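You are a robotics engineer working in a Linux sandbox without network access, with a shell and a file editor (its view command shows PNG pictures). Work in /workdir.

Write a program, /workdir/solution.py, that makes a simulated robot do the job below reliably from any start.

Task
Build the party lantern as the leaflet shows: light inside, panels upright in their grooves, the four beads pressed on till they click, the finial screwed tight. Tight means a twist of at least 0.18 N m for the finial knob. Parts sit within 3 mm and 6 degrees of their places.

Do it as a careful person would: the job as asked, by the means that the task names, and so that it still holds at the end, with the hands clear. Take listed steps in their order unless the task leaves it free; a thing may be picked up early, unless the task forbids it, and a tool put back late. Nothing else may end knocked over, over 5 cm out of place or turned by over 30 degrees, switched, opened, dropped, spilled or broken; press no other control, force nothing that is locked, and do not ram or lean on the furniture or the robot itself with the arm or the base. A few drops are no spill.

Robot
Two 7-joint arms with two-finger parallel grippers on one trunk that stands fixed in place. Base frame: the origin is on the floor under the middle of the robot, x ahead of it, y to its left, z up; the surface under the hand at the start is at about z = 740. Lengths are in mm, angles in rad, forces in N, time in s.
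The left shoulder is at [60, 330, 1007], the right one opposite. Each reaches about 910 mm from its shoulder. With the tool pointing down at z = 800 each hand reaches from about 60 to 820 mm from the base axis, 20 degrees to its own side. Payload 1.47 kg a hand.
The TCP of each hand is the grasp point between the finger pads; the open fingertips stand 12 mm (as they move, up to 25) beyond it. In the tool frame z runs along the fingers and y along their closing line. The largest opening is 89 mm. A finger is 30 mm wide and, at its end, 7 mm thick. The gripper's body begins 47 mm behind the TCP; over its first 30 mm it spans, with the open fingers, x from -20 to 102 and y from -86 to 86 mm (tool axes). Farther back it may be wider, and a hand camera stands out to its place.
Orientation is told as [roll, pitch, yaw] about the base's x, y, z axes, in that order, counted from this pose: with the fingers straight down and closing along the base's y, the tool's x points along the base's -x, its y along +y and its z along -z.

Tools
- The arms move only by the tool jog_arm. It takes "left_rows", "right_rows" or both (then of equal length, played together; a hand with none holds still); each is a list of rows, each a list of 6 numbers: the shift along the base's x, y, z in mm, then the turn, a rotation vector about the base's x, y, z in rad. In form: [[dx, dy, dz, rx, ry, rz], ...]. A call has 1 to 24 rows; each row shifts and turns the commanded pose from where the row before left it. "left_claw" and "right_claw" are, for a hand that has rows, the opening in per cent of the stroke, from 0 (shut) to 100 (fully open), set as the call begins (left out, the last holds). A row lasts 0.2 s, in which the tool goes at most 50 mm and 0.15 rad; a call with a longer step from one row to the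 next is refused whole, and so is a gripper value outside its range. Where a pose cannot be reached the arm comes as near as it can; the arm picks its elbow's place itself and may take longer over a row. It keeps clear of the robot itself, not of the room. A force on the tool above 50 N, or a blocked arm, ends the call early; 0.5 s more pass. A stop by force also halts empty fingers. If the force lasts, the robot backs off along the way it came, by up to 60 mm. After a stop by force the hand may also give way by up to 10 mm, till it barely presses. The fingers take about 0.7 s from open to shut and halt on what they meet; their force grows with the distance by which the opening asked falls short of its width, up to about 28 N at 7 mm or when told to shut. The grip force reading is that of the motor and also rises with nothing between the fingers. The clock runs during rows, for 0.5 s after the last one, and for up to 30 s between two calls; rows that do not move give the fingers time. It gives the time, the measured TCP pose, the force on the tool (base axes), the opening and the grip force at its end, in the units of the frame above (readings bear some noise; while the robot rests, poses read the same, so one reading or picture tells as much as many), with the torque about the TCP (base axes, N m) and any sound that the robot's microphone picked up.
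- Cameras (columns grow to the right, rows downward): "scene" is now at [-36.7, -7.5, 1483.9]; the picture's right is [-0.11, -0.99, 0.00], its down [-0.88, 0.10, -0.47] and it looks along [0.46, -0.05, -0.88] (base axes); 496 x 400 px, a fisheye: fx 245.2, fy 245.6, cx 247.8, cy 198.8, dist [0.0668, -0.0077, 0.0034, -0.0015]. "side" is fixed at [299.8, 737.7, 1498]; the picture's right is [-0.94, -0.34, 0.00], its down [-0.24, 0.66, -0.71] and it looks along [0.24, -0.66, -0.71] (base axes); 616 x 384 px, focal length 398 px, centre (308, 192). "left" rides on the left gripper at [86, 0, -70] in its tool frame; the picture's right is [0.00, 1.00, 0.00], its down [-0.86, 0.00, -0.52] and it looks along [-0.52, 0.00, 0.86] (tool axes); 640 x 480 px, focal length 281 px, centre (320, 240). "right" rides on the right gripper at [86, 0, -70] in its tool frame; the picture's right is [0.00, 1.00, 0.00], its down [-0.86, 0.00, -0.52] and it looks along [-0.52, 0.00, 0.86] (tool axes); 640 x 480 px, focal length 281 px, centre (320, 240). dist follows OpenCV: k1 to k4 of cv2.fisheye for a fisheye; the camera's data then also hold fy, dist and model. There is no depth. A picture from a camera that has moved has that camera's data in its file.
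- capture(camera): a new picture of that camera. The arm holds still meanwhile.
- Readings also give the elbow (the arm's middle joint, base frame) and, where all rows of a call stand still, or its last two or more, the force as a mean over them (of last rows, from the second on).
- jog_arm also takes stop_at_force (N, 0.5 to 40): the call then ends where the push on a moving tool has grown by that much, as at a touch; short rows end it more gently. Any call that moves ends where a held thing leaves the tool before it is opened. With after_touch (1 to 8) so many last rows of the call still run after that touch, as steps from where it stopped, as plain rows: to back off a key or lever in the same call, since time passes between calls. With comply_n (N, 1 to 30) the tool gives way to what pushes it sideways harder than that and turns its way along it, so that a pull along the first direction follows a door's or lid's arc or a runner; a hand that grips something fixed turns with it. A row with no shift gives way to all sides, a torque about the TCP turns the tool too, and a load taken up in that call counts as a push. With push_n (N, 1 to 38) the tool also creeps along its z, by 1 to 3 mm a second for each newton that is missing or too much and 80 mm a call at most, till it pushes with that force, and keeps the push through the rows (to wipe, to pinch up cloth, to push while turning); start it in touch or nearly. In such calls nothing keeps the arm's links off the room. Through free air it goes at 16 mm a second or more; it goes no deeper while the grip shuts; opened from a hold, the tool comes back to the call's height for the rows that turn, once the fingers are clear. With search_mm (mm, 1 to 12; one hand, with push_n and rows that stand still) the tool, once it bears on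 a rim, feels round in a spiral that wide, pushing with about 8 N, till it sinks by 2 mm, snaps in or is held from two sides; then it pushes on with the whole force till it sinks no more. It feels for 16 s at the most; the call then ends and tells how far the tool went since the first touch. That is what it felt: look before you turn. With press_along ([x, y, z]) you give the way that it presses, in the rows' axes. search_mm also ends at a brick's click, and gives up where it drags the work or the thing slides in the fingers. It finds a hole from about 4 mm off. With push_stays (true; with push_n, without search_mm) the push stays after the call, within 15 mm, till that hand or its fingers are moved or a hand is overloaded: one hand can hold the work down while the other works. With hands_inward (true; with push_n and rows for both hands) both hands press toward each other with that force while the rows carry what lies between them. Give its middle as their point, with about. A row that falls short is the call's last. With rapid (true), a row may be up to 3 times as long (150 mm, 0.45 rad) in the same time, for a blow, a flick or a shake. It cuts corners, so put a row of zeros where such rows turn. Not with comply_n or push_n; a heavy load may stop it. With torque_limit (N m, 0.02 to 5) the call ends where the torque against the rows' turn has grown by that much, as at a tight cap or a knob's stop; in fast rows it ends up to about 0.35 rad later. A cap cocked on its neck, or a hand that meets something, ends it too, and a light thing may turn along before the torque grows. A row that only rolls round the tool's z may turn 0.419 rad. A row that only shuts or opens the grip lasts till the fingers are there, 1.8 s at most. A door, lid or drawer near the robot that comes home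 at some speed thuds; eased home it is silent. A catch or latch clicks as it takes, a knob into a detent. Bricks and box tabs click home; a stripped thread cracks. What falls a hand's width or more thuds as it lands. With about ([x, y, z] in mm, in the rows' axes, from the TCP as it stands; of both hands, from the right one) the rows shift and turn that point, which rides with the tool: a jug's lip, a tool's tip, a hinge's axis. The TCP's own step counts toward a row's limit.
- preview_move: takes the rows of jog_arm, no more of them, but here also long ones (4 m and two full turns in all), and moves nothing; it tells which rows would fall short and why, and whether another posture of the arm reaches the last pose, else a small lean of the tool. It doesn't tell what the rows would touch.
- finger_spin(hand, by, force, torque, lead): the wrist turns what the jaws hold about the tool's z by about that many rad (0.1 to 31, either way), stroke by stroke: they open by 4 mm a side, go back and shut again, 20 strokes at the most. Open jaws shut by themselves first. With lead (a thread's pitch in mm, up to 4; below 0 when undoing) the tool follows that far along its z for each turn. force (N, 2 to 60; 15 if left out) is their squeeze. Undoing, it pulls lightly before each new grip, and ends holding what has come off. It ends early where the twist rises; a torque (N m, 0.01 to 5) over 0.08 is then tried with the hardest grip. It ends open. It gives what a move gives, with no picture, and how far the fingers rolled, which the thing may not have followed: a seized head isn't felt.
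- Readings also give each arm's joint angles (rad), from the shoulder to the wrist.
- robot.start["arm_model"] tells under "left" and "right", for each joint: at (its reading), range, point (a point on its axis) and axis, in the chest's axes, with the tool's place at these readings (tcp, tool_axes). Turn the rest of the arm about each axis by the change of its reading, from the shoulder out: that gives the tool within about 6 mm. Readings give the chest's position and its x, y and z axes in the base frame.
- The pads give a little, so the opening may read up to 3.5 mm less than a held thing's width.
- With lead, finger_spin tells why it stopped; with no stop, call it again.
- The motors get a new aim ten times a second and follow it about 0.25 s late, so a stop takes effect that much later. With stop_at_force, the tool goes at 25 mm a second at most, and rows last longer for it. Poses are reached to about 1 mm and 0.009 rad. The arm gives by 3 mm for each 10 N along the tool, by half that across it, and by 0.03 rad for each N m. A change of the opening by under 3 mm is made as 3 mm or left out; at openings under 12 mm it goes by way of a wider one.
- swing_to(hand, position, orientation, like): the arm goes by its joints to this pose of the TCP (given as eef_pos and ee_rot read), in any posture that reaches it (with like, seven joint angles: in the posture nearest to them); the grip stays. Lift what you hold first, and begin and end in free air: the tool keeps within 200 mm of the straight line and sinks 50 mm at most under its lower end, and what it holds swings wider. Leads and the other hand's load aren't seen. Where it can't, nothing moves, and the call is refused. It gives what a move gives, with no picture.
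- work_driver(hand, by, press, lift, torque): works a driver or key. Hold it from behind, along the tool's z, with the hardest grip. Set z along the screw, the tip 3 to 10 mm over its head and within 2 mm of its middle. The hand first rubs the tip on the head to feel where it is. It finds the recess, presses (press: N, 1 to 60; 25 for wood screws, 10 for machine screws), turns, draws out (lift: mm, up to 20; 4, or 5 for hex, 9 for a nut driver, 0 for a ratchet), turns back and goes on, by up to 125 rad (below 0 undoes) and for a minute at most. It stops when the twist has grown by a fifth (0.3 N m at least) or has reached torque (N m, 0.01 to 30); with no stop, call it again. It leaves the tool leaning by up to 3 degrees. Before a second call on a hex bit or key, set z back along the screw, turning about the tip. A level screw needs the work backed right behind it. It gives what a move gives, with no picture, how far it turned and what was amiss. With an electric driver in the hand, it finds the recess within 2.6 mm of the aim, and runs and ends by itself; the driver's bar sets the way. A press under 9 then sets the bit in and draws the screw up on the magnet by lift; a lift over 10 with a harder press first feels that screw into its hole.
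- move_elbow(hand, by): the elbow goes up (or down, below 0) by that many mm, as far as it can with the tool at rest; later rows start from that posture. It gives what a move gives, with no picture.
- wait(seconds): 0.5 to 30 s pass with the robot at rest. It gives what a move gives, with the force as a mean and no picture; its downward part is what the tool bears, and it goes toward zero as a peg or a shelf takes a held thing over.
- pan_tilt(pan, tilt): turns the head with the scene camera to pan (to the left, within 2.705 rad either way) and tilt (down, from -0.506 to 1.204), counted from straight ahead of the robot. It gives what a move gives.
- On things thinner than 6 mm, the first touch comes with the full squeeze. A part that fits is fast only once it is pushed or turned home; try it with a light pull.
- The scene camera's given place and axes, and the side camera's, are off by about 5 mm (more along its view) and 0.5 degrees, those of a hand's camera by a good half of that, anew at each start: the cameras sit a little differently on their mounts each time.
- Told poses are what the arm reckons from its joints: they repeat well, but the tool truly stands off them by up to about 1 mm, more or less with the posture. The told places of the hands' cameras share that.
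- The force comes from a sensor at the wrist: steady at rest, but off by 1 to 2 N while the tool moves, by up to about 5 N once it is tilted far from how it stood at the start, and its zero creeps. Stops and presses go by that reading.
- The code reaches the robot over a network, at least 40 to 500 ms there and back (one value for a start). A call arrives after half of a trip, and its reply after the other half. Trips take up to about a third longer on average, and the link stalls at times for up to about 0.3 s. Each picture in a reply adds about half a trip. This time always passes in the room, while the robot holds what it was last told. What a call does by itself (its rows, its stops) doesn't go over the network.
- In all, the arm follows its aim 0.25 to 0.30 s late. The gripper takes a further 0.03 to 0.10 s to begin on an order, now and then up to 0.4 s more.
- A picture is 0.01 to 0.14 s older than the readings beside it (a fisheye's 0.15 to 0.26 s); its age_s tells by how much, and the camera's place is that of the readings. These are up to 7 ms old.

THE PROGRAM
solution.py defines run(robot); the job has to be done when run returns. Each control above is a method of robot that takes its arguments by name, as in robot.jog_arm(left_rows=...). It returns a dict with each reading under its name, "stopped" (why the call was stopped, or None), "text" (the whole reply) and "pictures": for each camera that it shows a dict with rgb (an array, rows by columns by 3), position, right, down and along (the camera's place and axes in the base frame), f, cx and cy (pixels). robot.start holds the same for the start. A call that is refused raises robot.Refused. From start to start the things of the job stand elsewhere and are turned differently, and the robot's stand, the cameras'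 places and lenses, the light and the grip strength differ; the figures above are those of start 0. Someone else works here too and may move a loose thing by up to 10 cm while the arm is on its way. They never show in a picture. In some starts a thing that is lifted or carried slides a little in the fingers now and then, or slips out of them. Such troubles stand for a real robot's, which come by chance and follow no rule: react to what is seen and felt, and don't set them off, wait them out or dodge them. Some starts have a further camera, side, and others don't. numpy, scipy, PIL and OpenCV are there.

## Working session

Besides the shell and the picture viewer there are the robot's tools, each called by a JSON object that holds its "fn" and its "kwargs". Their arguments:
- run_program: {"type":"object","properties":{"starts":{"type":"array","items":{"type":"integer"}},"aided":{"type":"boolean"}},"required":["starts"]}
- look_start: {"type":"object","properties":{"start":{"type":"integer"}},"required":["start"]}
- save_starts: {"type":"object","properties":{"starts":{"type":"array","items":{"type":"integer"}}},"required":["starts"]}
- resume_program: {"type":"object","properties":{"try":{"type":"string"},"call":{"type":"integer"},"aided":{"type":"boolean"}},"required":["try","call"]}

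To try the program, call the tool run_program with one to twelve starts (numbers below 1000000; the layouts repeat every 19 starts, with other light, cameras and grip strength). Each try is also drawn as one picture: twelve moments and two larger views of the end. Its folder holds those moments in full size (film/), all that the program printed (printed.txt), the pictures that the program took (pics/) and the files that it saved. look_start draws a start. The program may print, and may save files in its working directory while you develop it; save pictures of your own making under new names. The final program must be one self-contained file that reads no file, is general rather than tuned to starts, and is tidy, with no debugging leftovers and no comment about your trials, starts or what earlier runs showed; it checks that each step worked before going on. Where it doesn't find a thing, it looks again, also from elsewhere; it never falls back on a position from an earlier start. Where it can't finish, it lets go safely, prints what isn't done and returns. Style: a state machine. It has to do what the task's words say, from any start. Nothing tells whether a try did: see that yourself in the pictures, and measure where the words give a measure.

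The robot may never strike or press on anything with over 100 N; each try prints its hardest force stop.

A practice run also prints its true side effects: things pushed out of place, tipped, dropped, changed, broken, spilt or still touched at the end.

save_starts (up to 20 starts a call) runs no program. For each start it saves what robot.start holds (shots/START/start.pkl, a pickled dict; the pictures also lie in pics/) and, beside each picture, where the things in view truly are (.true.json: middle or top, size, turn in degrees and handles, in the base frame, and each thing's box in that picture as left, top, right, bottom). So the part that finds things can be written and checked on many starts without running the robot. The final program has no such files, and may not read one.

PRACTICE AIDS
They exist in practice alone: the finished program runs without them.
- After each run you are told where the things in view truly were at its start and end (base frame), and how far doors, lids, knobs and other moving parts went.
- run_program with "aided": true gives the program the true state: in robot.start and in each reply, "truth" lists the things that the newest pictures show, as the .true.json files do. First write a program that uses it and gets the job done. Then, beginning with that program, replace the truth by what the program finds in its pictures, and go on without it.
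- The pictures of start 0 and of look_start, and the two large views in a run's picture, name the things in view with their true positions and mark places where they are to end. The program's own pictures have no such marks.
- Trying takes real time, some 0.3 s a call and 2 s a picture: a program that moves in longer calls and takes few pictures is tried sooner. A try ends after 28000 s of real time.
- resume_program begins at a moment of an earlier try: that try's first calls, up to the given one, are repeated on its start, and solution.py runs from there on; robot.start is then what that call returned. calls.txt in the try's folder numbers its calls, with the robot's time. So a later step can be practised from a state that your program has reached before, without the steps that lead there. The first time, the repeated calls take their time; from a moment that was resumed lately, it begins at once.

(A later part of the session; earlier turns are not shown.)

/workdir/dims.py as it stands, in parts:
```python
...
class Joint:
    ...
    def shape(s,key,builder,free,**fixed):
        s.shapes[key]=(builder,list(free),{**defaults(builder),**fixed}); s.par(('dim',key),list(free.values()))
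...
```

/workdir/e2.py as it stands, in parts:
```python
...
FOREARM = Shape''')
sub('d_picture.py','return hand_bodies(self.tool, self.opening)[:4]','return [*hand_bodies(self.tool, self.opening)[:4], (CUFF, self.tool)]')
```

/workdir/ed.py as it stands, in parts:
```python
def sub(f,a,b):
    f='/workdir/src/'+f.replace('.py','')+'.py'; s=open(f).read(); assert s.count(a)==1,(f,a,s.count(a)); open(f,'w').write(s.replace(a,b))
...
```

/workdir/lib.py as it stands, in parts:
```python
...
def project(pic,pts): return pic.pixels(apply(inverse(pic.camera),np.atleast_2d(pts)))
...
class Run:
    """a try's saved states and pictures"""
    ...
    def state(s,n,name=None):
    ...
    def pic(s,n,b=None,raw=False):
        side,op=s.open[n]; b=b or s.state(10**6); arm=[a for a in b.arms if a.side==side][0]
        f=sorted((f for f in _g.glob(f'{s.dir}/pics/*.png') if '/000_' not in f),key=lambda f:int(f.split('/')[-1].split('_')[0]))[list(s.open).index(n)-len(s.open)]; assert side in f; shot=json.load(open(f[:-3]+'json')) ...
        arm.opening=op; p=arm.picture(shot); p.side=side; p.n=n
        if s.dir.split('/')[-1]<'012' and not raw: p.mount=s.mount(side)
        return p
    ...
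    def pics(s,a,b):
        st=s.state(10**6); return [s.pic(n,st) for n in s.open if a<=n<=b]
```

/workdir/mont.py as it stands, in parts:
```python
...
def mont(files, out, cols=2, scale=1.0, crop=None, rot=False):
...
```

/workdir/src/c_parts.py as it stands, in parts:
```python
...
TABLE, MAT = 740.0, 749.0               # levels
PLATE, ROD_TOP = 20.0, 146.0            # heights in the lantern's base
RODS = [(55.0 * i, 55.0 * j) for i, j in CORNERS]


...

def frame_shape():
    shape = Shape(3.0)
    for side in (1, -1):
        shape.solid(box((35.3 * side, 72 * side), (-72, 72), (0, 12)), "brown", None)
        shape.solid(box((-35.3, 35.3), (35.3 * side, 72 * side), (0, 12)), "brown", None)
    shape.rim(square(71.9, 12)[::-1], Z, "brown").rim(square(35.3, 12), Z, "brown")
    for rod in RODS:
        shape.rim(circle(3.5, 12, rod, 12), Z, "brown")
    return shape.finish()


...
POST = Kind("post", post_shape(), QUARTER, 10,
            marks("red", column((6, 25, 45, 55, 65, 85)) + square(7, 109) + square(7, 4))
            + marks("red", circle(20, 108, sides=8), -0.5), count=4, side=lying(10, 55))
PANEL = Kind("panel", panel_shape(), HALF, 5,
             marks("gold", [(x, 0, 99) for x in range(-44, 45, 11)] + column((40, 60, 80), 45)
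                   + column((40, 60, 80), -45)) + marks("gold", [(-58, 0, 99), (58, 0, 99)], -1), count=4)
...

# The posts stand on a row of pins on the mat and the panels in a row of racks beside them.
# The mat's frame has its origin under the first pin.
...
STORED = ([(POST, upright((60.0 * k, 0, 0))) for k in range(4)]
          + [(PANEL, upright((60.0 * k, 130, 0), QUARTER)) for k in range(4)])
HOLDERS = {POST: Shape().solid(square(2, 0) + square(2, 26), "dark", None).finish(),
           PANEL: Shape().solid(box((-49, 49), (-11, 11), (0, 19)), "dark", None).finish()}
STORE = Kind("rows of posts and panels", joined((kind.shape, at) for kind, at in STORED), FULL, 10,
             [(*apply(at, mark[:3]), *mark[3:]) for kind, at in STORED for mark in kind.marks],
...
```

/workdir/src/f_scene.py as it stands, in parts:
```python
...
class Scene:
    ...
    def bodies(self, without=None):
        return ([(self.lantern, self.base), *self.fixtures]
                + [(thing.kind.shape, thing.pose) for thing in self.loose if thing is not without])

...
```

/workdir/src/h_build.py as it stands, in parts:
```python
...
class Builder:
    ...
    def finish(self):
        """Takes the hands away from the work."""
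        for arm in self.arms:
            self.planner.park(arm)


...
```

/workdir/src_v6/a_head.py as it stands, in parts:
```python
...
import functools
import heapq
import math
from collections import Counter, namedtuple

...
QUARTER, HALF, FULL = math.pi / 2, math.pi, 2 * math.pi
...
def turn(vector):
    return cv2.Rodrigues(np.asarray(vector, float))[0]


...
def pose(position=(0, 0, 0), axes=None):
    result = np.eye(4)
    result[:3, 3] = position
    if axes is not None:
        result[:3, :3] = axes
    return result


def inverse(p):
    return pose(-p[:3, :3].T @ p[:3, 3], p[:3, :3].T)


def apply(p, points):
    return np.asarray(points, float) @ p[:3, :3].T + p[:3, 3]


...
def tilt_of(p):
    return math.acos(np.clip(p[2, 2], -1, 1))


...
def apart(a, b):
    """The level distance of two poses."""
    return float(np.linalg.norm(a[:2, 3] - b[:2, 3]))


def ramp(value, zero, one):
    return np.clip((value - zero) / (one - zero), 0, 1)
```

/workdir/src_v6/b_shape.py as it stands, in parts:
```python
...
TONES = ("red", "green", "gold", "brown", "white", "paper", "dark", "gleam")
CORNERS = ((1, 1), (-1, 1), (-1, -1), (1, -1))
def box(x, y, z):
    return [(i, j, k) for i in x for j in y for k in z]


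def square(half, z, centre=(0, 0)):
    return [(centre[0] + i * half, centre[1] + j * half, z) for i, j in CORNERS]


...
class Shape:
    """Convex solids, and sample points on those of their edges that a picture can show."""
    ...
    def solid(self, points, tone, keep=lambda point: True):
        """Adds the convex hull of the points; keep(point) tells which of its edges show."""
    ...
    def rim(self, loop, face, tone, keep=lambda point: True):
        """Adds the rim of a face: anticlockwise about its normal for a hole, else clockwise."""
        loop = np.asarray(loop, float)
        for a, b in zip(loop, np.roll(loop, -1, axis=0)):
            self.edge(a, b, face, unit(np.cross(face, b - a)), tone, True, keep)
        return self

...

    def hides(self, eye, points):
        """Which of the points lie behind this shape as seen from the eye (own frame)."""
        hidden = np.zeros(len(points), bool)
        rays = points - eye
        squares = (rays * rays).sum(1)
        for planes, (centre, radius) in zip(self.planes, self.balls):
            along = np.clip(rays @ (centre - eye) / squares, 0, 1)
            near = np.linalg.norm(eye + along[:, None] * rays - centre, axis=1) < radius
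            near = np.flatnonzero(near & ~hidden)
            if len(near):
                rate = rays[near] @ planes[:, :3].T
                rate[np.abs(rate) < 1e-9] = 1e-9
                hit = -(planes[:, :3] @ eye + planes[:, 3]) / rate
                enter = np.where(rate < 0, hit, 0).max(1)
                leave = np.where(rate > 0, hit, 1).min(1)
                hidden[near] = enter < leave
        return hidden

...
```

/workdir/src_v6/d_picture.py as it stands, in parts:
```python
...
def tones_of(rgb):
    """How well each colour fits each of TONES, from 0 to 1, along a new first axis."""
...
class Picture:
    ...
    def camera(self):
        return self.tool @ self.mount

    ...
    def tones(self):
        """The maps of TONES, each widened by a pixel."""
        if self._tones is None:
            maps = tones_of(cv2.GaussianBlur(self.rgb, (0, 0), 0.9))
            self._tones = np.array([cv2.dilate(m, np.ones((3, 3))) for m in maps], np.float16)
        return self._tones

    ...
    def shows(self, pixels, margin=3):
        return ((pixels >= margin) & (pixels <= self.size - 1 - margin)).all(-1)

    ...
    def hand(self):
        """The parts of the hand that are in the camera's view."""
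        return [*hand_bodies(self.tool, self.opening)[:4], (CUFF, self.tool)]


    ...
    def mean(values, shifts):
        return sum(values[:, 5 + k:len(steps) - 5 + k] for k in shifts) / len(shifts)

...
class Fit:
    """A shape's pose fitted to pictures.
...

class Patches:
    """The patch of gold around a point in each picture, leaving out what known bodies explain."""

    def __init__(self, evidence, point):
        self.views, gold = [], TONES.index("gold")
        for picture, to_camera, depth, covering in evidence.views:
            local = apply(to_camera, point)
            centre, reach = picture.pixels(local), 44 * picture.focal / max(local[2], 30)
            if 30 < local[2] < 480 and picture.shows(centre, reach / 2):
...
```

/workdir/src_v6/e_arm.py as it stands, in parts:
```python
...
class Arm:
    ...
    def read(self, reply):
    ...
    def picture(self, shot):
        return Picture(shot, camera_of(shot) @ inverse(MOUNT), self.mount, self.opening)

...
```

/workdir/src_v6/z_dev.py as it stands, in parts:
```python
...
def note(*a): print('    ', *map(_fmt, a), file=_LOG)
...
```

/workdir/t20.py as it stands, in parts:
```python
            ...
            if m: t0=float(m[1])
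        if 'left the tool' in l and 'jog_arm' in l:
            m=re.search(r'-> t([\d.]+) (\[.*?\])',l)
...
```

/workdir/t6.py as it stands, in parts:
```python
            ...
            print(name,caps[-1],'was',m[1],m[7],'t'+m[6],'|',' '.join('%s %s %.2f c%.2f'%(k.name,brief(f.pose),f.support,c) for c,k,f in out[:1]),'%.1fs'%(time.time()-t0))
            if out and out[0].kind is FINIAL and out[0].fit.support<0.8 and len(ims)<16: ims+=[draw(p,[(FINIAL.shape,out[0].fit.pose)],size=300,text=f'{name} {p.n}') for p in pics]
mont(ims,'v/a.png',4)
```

View /workdir/v/a.png

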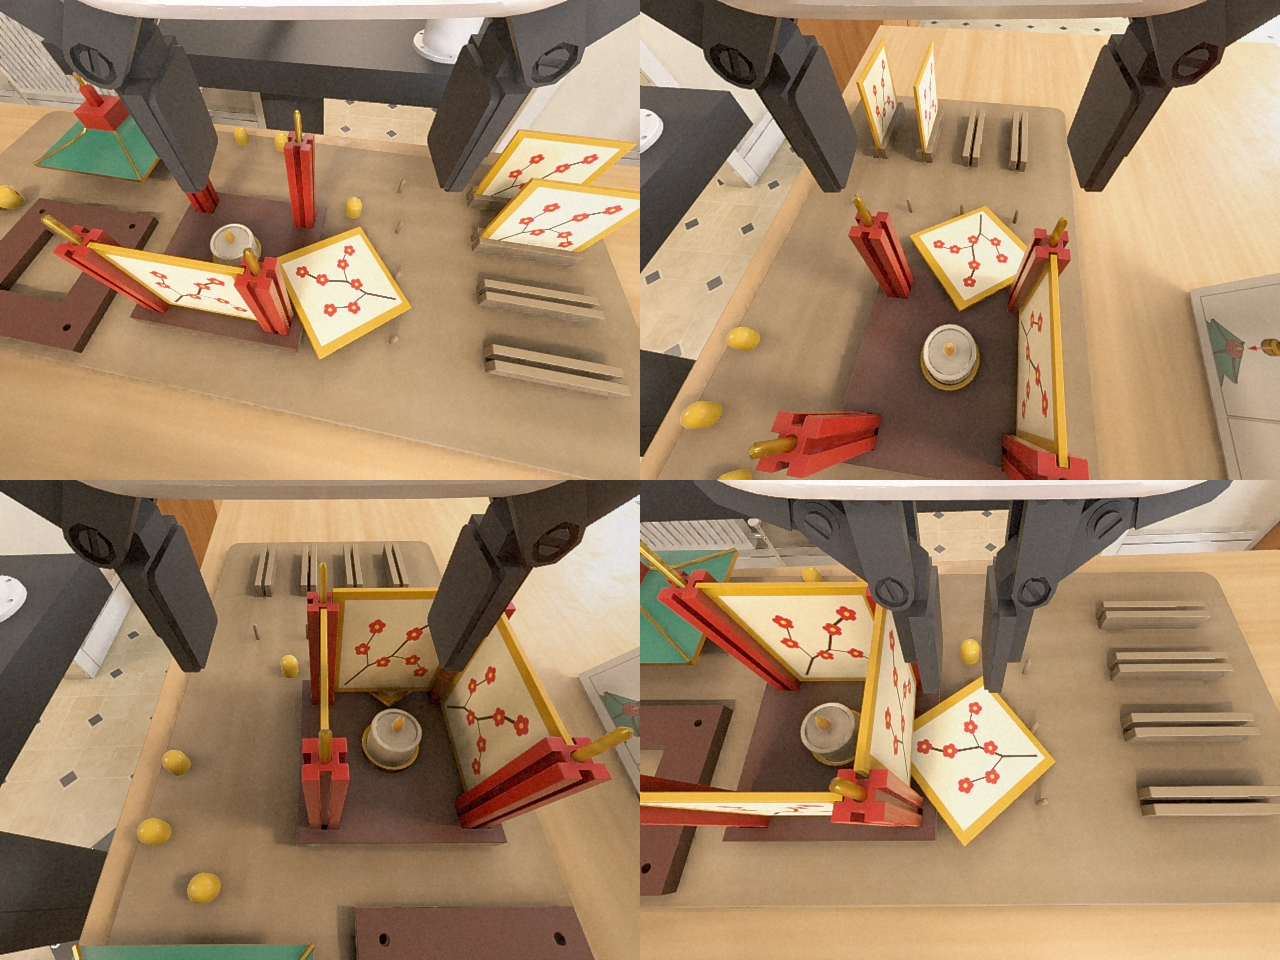

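```bash
cd /workdir && grep -l "FORCED DROP panel" runs/*/log.txt; cat > t18.py <<'EOF'
from lib import *
import re
ims=[]
for f in sorted(_g.glob('runs/01[1-9]*/log.txt')) if 0 else sorted(__import__('glob').glob('runs/01[1-9]*/log.txt')):
    L=open(f).read().split('\n'); n=0; st=''
    for l in L:
        m=re.match(r'(\d+) (jog|cap)',l)
        if m: n=int(m[1])
        if l.startswith('=='): st=l
        if 'FORCED DROP panel' in l or ('left the tool' in l and 'jog_arm' in l and ' panel ' in st):
            name=f.split('/')[1]; r=Run(name); ps=r.pics(n,n+9)[:2]
            print(name,n,l[:100],[p.n for p in ps])
            for p in ps:
                im=np.ascontiguousarray(cv2.resize((255*(p.rgb/255)**0.7).astype('u1')[::-1,::-1],None,fx=.66,fy=.66,interpolation=cv2.INTER_AREA)); cv2.putText(im,f'{name} {p.n}',(3,300),0,.5,(255,255,0),1); ims.append(im)
mont(ims,'v/a.png',4)
EOF
python3 t18.py
```

```text
runs/018_start0/log.txt
011_start10 230 230 jog_arm left_rows=[12.5 -186.4 119.7 0 0 -2.5]x24 -> t499.9 [572.4 205.3 1014.9] [-0.007 -0.01 - [236, 239]
018_start0 207      FORCED DROP panel 0.35 (582.0,428.1,919.0 y91.9 t0.2) [213, 215]
018_start14 239 239 jog_arm left_rows=[17.3 -229.0 117.1 0 0 -2.6]x24 -> t402.4 [350.3 311.6 925.8] [-0.003 -0.002 - [243, 247]
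018_start9 215 215 jog_arm left_rows=[0 0 -72.5 0 0 0]x5 stop_at_force=6 -> t405.4 [438.4 -0.7 933.6] [0.004 0.002  [218, 220]
019_start73 163 163 jog_arm left_rows=[2.1 -231.4 118.0 0 0 -1.6]x18 -> t314.6 [580.5 163.8 1012.5] [-0.003 -0.003 - [167, 169]
```

View /workdir/v/a.png

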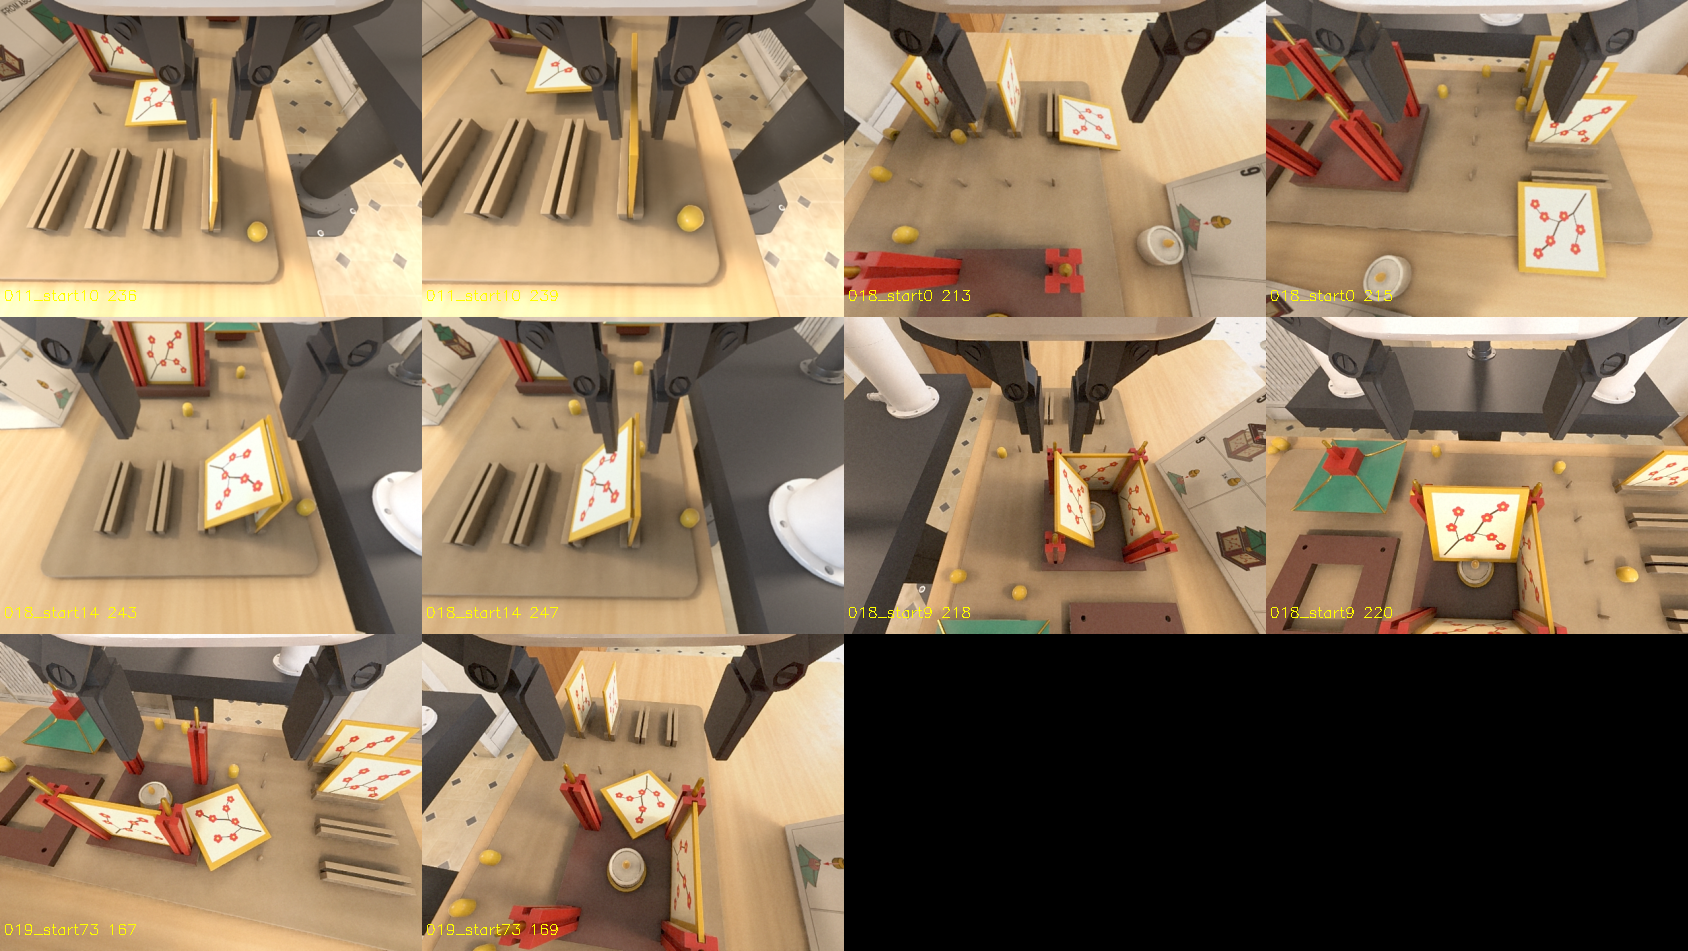

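```bash
cd /workdir && cat > t18.py <<'EOF'
from lib import *
ims=[]
for name in ('019_start73','019_start59'):
  r=Run(name); b=r.state(60); ps=r.pics(0,45)
  c=[]
  for k,(kind,at) in enumerate(STORED[4:]):
    P=b.scene.mat@at
    for p in ps:
        eye=apply(inverse(P),p.camera[:3,3]); u=project(p,apply(P,PANEL.shape.corners))
        if not p.shows(u).all(): continue
        side=np.sign(eye[1])
        pts=apply(P,[(x,2*side,z) for x in np.linspace(-44,44,6) for z in np.linspace(25,96,6)])
        hid=np.zeros(len(pts),bool)
        for s,a in b.scene.bodies()+p.hand():
            if apart(a,P)>3: hid|=s.hides(apply(inverse(a),p.camera[:3,3]),apply(inverse(a),pts))
        c.append((cv2.contourArea(cv2.convexHull(u.astype('f4')))*(1-hid.mean())**3,k,side,p,P))
  c.sort(key=lambda t:-t[0])
  for sd in (1,-1):
    for a,k,side,p,P in [t for t in c if t[2]==sd][:2]:
        f=Fit(PANEL.shape,P,[p],[2,2,1,.01,.01,.03],[o for o in b.scene.bodies() if o[0] is not PANEL.shape or apart(o[1],P)>3])
        zz,xx=np.mgrid[105:-5:-1/3,-55:55:1/3]
        u=project(p,apply(f.pose,np.c_[xx.ravel(),np.full(xx.size,2*side),zz.ravel()])).reshape(*xx.shape,2).astype('f4')
        im=cv2.remap(p.rgb,u[...,0],u[...,1],cv2.INTER_CUBIC).clip(0,255).astype('u1'); cv2.putText(im,f'{name[4:]} k{k} side{side} {f.support:.2f}',(3,12),0,.45,(0,0,255),1); ims.append(im)
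mont(ims,'v/a.png',4)
print(cv2.__version__)
EOF
python3 t18.py
```

```text
4.12.0
```

View /workdir/v/a.png

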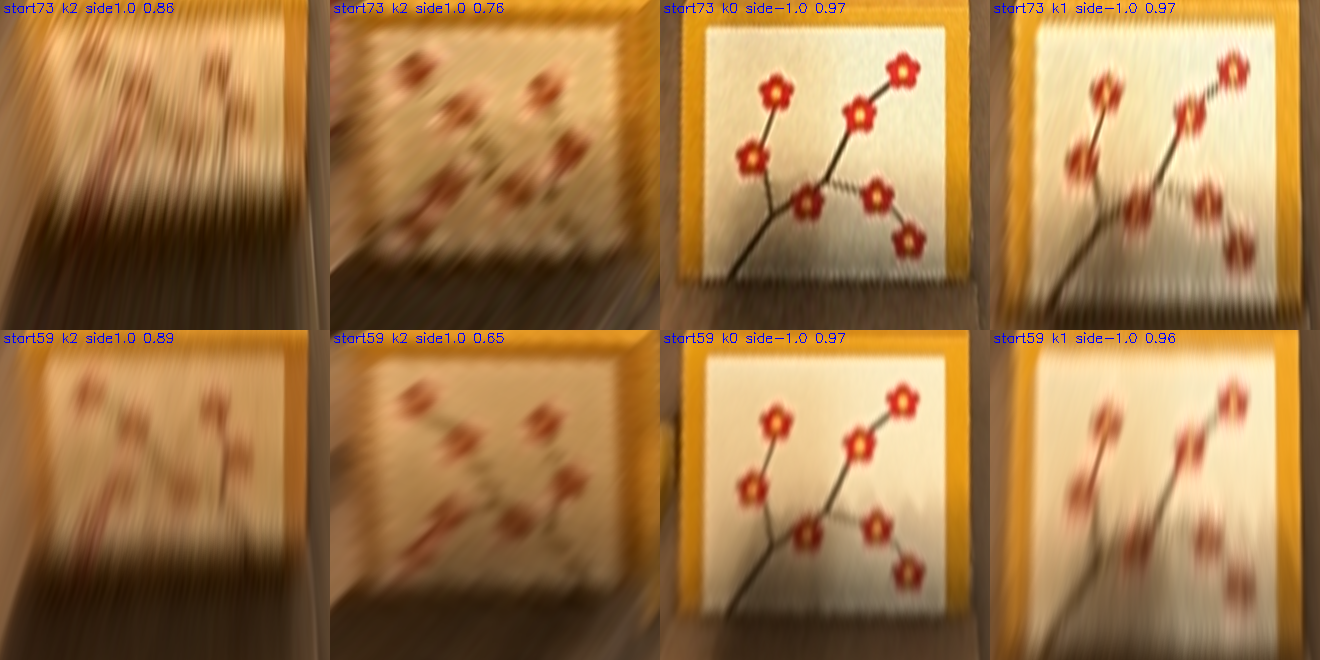

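```bash
cd /workdir && cat > t18.py <<'EOF'
from lib import *
ims=[]
r=Run('019_start73'); b=r.state(200)
for n,k in ((173,2),(176,2),(202,1),(205,1),(180,1),(209,0),(209,1),(167,3)):
    p=r.pic(n); P=b.scene.mat@STORED[4+k][1]
    yy,xx=np.mgrid[-25:25:1/6,-60:60:1/6]
    u=project(p,apply(P,np.c_[xx.ravel(),yy.ravel(),np.full(xx.size,19)])).reshape(*xx.shape,2).astype('f4')
    im=cv2.remap(p.rgb,u[...,0],u[...,1],cv2.INTER_CUBIC).clip(0,255); im=(255*(im/255)**.7).astype('u1')
    for y in range(-20,21,5): cv2.line(im,(0,(y+25)*6),(30 if y else 60,(y+25)*6),(0,0,255),1); cv2.line(im,(350,(y+25)*6),(365,(y+25)*6),(0,0,255),1)
    cv2.putText(im,f'{n} k{k}',(70,12),0,.45,(0,0,255),1); ims.append(im)
mont(ims,'v/a.png',2)
EOF
python3 t18.py; cat ed.py; cat t23.py; cat t_run.py | head -60
```

```text
def sub(f,a,b):
    f='/workdir/src/'+f.replace('.py','')+'.py'; s=open(f).read(); assert s.count(a)==1,(f,a,s.count(a)); open(f,'w').write(s.replace(a,b))
def between(f,a,z,b):
    """replaces from a up to (not including) z"""
    f='/workdir/src/'+f.replace('.py','')+'.py'; s=open(f).read(); assert s.count(a)==1,(f,a,s.count(a)); i=s.index(a); j=s.index(z,i+1) if z else len(s); open(f,'w').write(s[:i]+b+s[j:])
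"""replans saved states with the present sources"""
from lib import *
import glob,collections
class Fake:
    def preview_move(s,**k): return {'text':'ok'}
C=collections.Counter(); T=collections.defaultdict(list)
for d in sorted(sum((glob.glob('runs/'+g) for g in sys.argv[2:]),[])):
    r=Run(d[5:])
    for k in r.S:
        if k[1]!='approach': continue
        b=r.state(*k); th=b.thing
        if th.kind.name not in sys.argv[1]: continue
        pl=b.planner; pl.hand_over_to=lambda a:None; old=b.plan
        for a in b.arms: a.robot=Fake()
        t=time.time(); p=pl.to_lantern(th,b.step.place) or pl.to_its_foot(th) or pl.to_a_better_place(th); T[th.kind.name].append(time.time()-t)
        f=lambda p:None if p is None else (round(math.degrees(p.hold.lean)),round(float(apply(p.hold.tool,Z*tip_reach(GRIPS[th.kind].width))[2])),p.seats,round(abs(p.pick.part[2,1]),1))
        C[(th.kind.name,str(f(old)),str(f(p)))]+=1
for k in sorted(C): print(*k,C[k])
print({k:(round(np.mean(v),2),round(max(v),1)) for k,v in T.items()})
"""dry run up to the first call"""
import runpy,pickle,os
os.makedirs('/tmp/dry',exist_ok=True); os.chdir('/tmp/dry')
m=runpy.run_path('/workdir/solution.py')
class R:
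    class Refused(Exception): pass
    start=pickle.load(open('/workdir/shots/4/start.pkl','rb'))
    def __getattr__(s,n):
        def f(**k): print('CALL',n,str(k)[:200]); raise SystemExit
        return f
m['run'](R()); print(open('log.txt').read())
```

View /workdir/v/a.png

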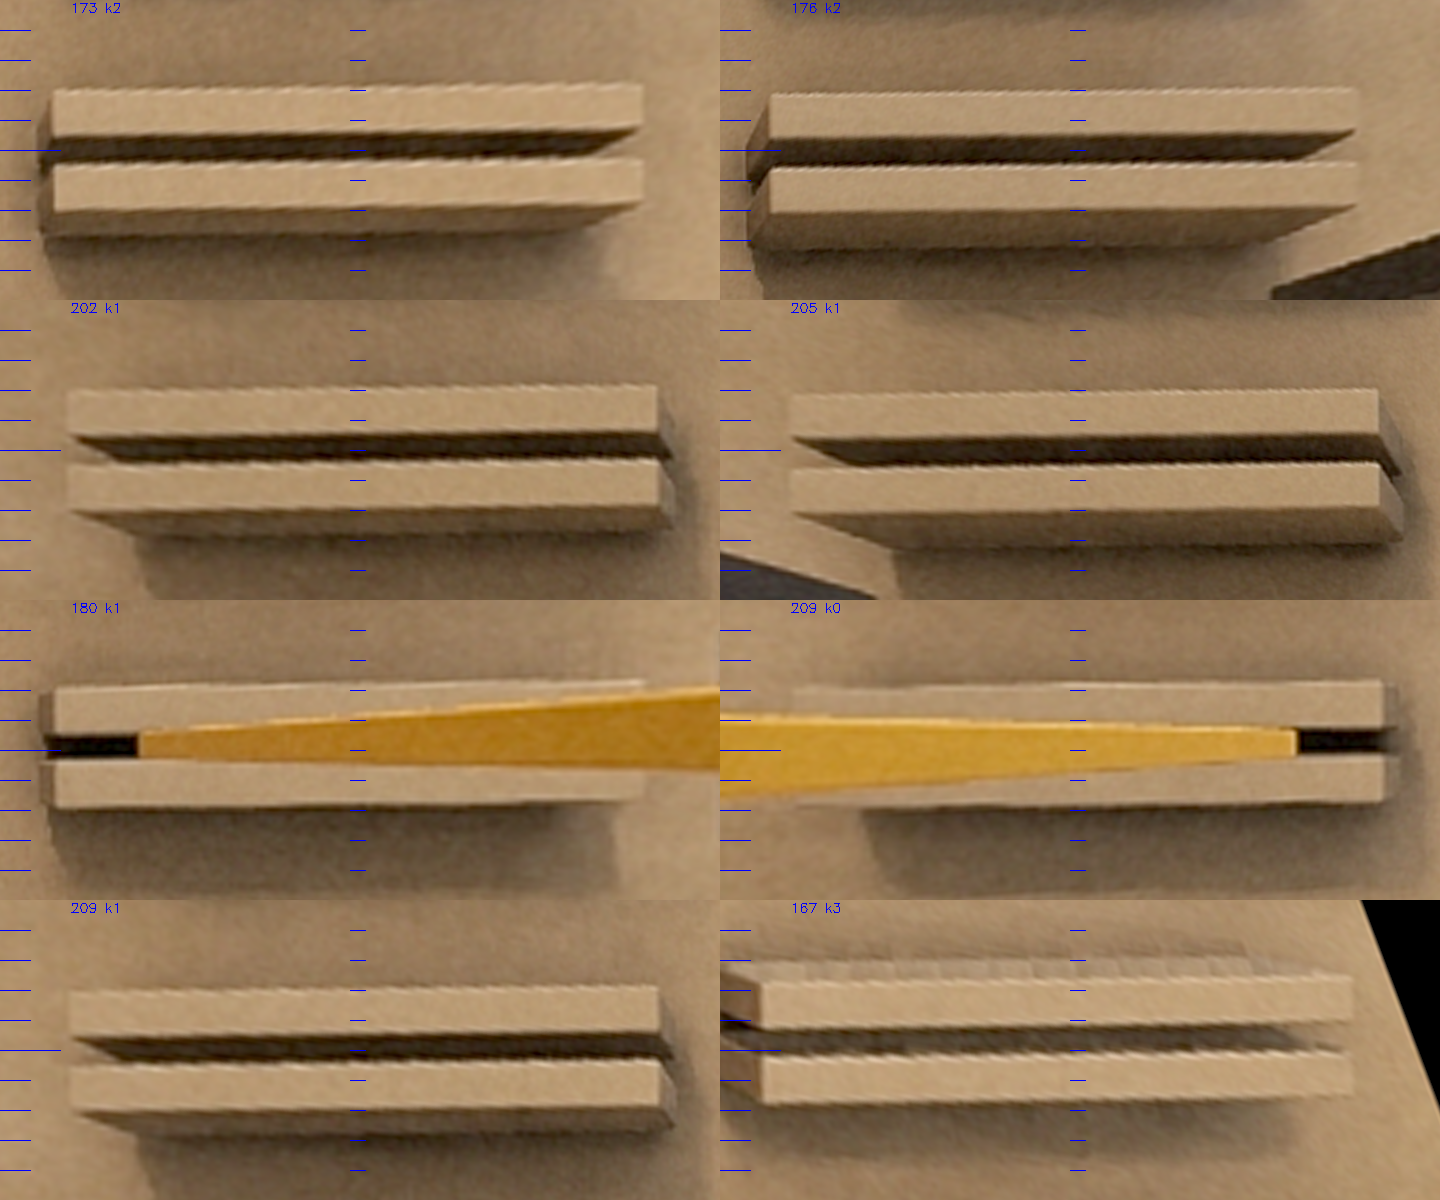

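```bash
cd /workdir && python3 - <<'EOF'
from ed import *
# ---- parts
sub('c_parts','''def frame_shape():''','''def rack_shape():
    shape = Shape(3.0).solid(box((-49, 49), (-10.5, 10.5), (0, RACK_TOP)), "dark", None)
    return shape.rim([(49 * i, 2.5 * j, RACK_TOP) for i, j in CORNERS], Z, "gleam").rim(
        [(49 * i, 10 * j, RACK_TOP) for i, j in CORNERS[::-1]], Z, "gleam").finish()


def frame_shape():''')
sub('c_parts','''PLATE, ROD_TOP = 20.0, 146.0            # heights in the lantern's base
''','''PLATE, ROD_TOP = 20.0, 146.0            # heights in the lantern's base
RACK_TOP = 19.0
''')
sub('c_parts','''HOLDERS = {POST: Shape().solid(square(2, 0) + square(2, 26), "dark", None).finish(),
           PANEL: Shape().solid(box((-49, 49), (-11, 11), (0, 19)), "dark", None).finish()}
''','''HOLDERS = {POST: Shape().solid(square(2, 0) + square(2, 26), "dark", None).finish(), PANEL: rack_shape()}
''')
sub('c_parts','''# The posts stand on a row of pins''','''# The blossoms on either face of a panel, as x and z, and its poses on each of its four edges.
BLOSSOMS = np.array([(26, 81), (-24.3, 52.3), (27.7, 24.7), (-16.3, 74.3), (11.3, 66.7), (-6, 37.7), (17.3, 39.7)])
ON_EDGE = [pose(Z * (48 if k % 2 else 50.5), turn(Y * k * QUARTER)) @ pose(-PANEL.shape.middle) for k in range(4)]

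# The posts stand on a row of pins''')
sub('b_shape','''    def hides(self, eye, points):''','''    def bottom(self, at):
        """The height of its lowest point in this pose."""
        return float(apply(at, self.corners)[:, 2].min())

    def hides(self, eye, points):''')
# ---- pictures
sub('d_picture','''class Patches:''','''def blossom_poses(picture):
    """Rough poses of the panels whose blossoms show in the picture; each may be tilted in two ways."""
    _, _, stats, spots = cv2.connectedComponentsWithStats(np.uint8(picture.tones[TONES.index("red")] > 0.5))
    small = np.flatnonzero((stats[:, 4] > 20) & (stats[:, 4] < 1500))[:60]
    if len(small) < 5:
        return []
    areas, spots, model = stats[small, 4], spots[small], np.c_[BLOSSOMS, np.ones(len(BLOSSOMS))]
    triples, matches = np.array(list(itertools.permutations(range(len(spots)), 3))), []
    for three in ([0, 1, 2], [3, 5, 6], [4, 1, 6], [0, 3, 5]):
        maps = np.linalg.inv(model[three]) @ spots[triples]
        sizes = areas[triples] / (1e-9 - np.linalg.det(maps[:, :2]))[:, None]       # in square mm
        for mapping in maps[((sizes > 55) & (sizes < 240)).all(1)]:
            misses = np.linalg.norm((spots - mapping[2]) @ np.linalg.inv(mapping[:2]) - BLOSSOMS[:, None], axis=2)
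            matches.append((ramp(misses.min(1), 7, 2).sum(), misses.argmin(1), misses.min(1) < 6))
    lens = np.array([[picture.focal, 0, picture.centre[0]], [0, picture.focal, picture.centre[1]], [0, 0, 1]])
    poses, taken = [], set()
    for score, nearest, met in sorted(matches, key=lambda match: -match[0]):
        if score > 4.8 and taken.isdisjoint(nearest[met]):
            taken.update(nearest[met])
            _, turns, places, _ = cv2.solvePnPGeneric(np.insert(BLOSSOMS[met], 1, -2, axis=1), spots[nearest[met]],
                                                      lens, None, flags=cv2.SOLVEPNP_IPPE)
            poses += [picture.camera @ pose(place.ravel(), turn(vector)) for vector, place in zip(turns, places)]
    return [at for at in poses if np.isfinite(at).all()]


class Patches:''')
sub('a_head','import heapq\n','import heapq\nimport itertools\n')
EOF
cat > t26.py <<'EOF'
from lib import *
for name,a,z in (('011_start10',230,240),('018_start0',208,216),('018_start14',240,248),('018_start9',216,221),('019_start73',164,230)):
    r=Run(name)
    for p in r.pics(a,z):
        t=time.time(); ps=blossom_poses(p); t=time.time()-t
        print(name,p.n,'%.2fs'%t,' | '.join('%s n%.0f u%.0f'%(apply(q,PANEL.shape.middle).round(),math.degrees(math.acos(abs(q[2,1]))),math.degrees(tilt_of(q))) for q in ps))
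EOF
python3 t26.py
```

```text
011_start10 236 0.16s 
011_start10 239 0.09s 
018_start0 213 0.09s 
018_start0 215 0.12s [641. 412. 748.] n19 u108 | [641. 411. 751.] n36 u96
018_start14 243 0.18s [428.  71. 815.] n87 u3 | [427.  77. 816.] n37 u53
018_start14 247 0.09s 
018_start9 218 0.13s 
018_start9 220 0.16s [462.   1. 842.] n62 u28 | [465.   1. 850.] n31 u121
019_start73 167 0.24s [592. 186. 760.] n16 u78 | [593. 187. 763.] n49 u127 | [441. 450. 701.] n73 u31 | [446. 446. 703.] n18 u103
019_start73 169 0.11s [593. 187. 761.] n13 u79 | [593. 185. 768.] n70 u140
019_start73 173 0.06s 
019_start73 176 0.04s [460. 374. 797.] n88 u5 | [466. 367. 804.] n52 u83
019_start73 180 0.05s 
019_start73 183 0.05s [592. 186. 762.] n15 u78 | [593. 186. 767.] n45 u134
019_start73 188 0.06s [593. 186. 763.] n15 u77 | [594. 186. 768.] n47 u136
019_start73 198 0.16s [441. 393. 784.] n88 u5 | [445. 392. 785.] n52 u60 | [594. 186. 765.] n15 u77 | [594. 188. 764.] n59 u147
019_start73 202 0.05s [594. 186. 763.] n11 u82 | [596. 183. 764.] n75 u20
019_start73 205 0.04s 
019_start73 209 0.07s [595. 186. 763.] n11 u83 | [596. 183. 763.] n75 u21
019_start73 213 0.14s [551.  65. 939.] n53 u122 | [549.  62. 950.] n65 u67
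019_start73 221 0.09s [580.  65. 880.] n29 u61 | [576.  59. 890.] n63 u151
019_start73 223 0.11s [638.  81. 817.] n89 u1 | [632.  79. 822.] n42 u96
019_start73 227 0.16s [594. 187. 763.] n16 u76 | [595. 187. 766.] n38 u124 | [525.  84. 818.] n89 u1 | [535.  90. 827.] n37 u92
019_start73 229 0.12s [593. 187. 762.] n15 u78 | [594. 187. 765.] n52 u129
```

```bash
cd /workdir && cat > t18.py <<'EOF'
from lib import *
ims=[]
for name,n,crop in (('018_start14',243,(0,60,260,320)),('018_start0',213,(150,170,410,430)),('011_start10',236,(250,200,510,460)),('018_start9',218,(150,50,410,310))):
    p=Run(name).pic(n); c=np.s_[crop[1]:crop[3],crop[0]:crop[2]]
    t=tones_of(cv2.GaussianBlur(p.rgb,(0,0),0.9))[0]
    for im in (p.rgb[c].astype('u1'),np.dstack([np.uint8(p.tones[0][c]>0.5)*120,np.uint8(t[c]>0.5)*255,np.uint8(t[c]>0.1)*120])):
        ims.append(cv2.resize(np.ascontiguousarray(im[::-1,::-1]),None,fx=1.5,fy=1.5,interpolation=cv2.INTER_NEAREST))
mont(ims,'v/a.png',4)
EOF
python3 t18.py
```

```text
(no output)
```

View /workdir/v/a.png

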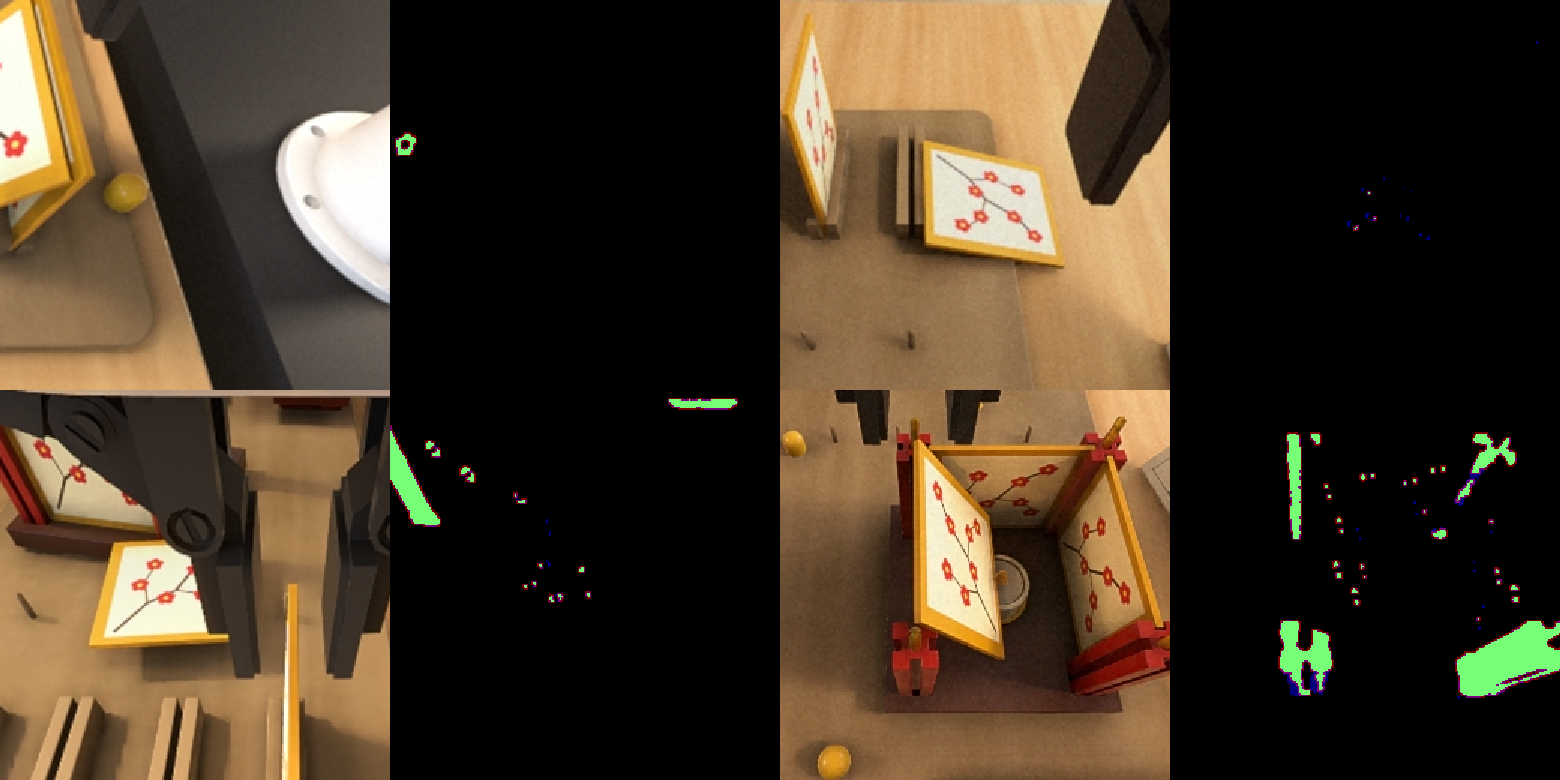

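```bash
cd /workdir && python3 - <<'EOF'
from ed import *
sub('d_picture','''    _, _, stats, spots = cv2.connectedComponentsWithStats(np.uint8(picture.tones[TONES.index("red")] > 0.5))
    small = np.flatnonzero((stats[:, 4] > 20) & (stats[:, 4] < 1500))[:60]
''','''    redness = np.log(cv2.GaussianBlur(picture.rgb, (0, 0), 1.0) + 12) @ (1, -1.5, 0.5)
    _, _, stats, spots = cv2.connectedComponentsWithStats(np.uint8(redness > 0.2))
    small = [index for index in np.argsort(-stats[:, 4]) if 10 < stats[index, 4] < 1500][:50]
''')
sub('d_picture','(sizes > 55) & (sizes < 240)','(sizes > 35) & (sizes < 150)')
sub('d_picture','''            poses += [picture''','''            note("blossoms", score, areas[nearest[met]])  #dev
            poses += [picture''')
EOF
python3 t26.py
```

```text
011_start10 236 0.04s [590. 134. 757.] n2 u91 | [591. 128. 755.] n77 u19
011_start10 239 0.01s 
018_start0 213 0.18s [643. 414. 750.] n17 u107 | [643. 410. 757.] n89 u72 | [400. 427. 797.] n89 u2 | [408. 421. 802.] n55 u65
018_start0 215 0.07s [641. 412. 747.] n19 u108 | [641. 411. 750.] n35 u96 | [520. 429. 797.] n89 u2 | [526. 426. 801.] n39 u80
018_start14 243 0.06s [426.  80. 819.] n86 u4 | [425.  85. 820.] n37 u54 | [322. 309. 801.] n52 u38 | [325. 312. 809.] n61 u103
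018_start14 247 0.02s [323. 310. 804.] n52 u38 | [324. 311. 808.] n85 u127
018_start9 218 0.61s [462.   1. 842.] n61 u29 | [463.  -6. 858.] n81 u132 | [548.   3. 818.] n89 u1 | [547.   6. 813.] n49 u120
018_start9 220 0.47s [462.   1. 842.] n62 u28 | [465.   1. 850.] n31 u121 | [548.   3. 811.] n90 u1 | [543.   4. 824.] n73 u163 | [520.  30. 876.] n88 u131 | [519.  29. 863.] n73 u45 | [499.  37. 873.] n50 u67 | [498.  41. 860.] n71 u103
019_start73 167 0.23s [592. 186. 761.] n16 u77 | [593. 187. 764.] n49 u127 | [517. 373. 796.] n89 u2 | [524. 369. 800.] n46 u79 | [633.  75. 809.] n89 u3 | [636.  75. 808.] n62 u121
019_start73 169 0.44s [593. 187. 761.] n13 u78 | [593. 185. 768.] n70 u140 | [463. 373. 797.] n69 u59 | [460. 371. 798.] n88 u2
019_start73 173 0.15s 
019_start73 176 0.12s [532. 310. 882.] n46 u102 | [531. 322. 875.] n50 u139
019_start73 180 0.16s [471. 361. 818.] n56 u114 | [461. 373. 799.] n88 u5 | [400. 460. 874.] n87 u71 | [404. 462. 875.] n84 u112
019_start73 183 0.09s [593. 186. 763.] n15 u77 | [594. 186. 768.] n46 u135 | [456. 375. 796.] n89 u2 | [462. 371. 799.] n48 u77
019_start73 188 0.14s [593. 186. 763.] n15 u77 | [594. 186. 768.] n47 u136 | [457. 375. 796.] n89 u2 | [463. 371. 800.] n48 u77
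019_start73 198 0.15s [454. 378. 795.] n89 u2 | [457. 378. 795.] n54 u58 | [594. 186. 765.] n15 u77 | [594. 188. 764.] n60 u148 | [638.  84. 826.] n89 u1 | [645.  90. 843.] n70 u136
019_start73 202 0.03s [595. 186. 763.] n11 u83 | [596. 182. 763.] n74 u21
019_start73 205 0.01s 
019_start73 209 0.04s [594. 187. 764.] n11 u83 | [596. 184. 764.] n74 u21
019_start73 213 0.41s [574.  45. 938.] n46 u116 | [577.  48. 936.] n70 u40
019_start73 221 0.30s [578.  81. 882.] n16 u102 | [570.  68. 898.] n73 u81 | [664. 298. 822.] n80 u22 | [665. 291. 825.] n89 u26 | [543.  36. 924.] n48 u98 | [535.  16. 948.] n56 u129
019_start73 223 0.30s [570.  32. 902.] n29 u62 | [567.  27. 908.] n73 u119
019_start73 227 0.25s [594. 187. 762.] n16 u77 | [595. 187. 766.] n38 u124 | [581. 139. 827.] n90 u2 | [592. 147. 848.] n66 u125 | [603. 128. 908.] n71 u22 | [597. 128. 905.] n77 u79
019_start73 229 0.17s [593. 187. 761.] n15 u78 | [594. 187. 765.] n51 u129 | [638.  85. 825.] n89 u2 | [646.  91. 837.] n63 u117
```

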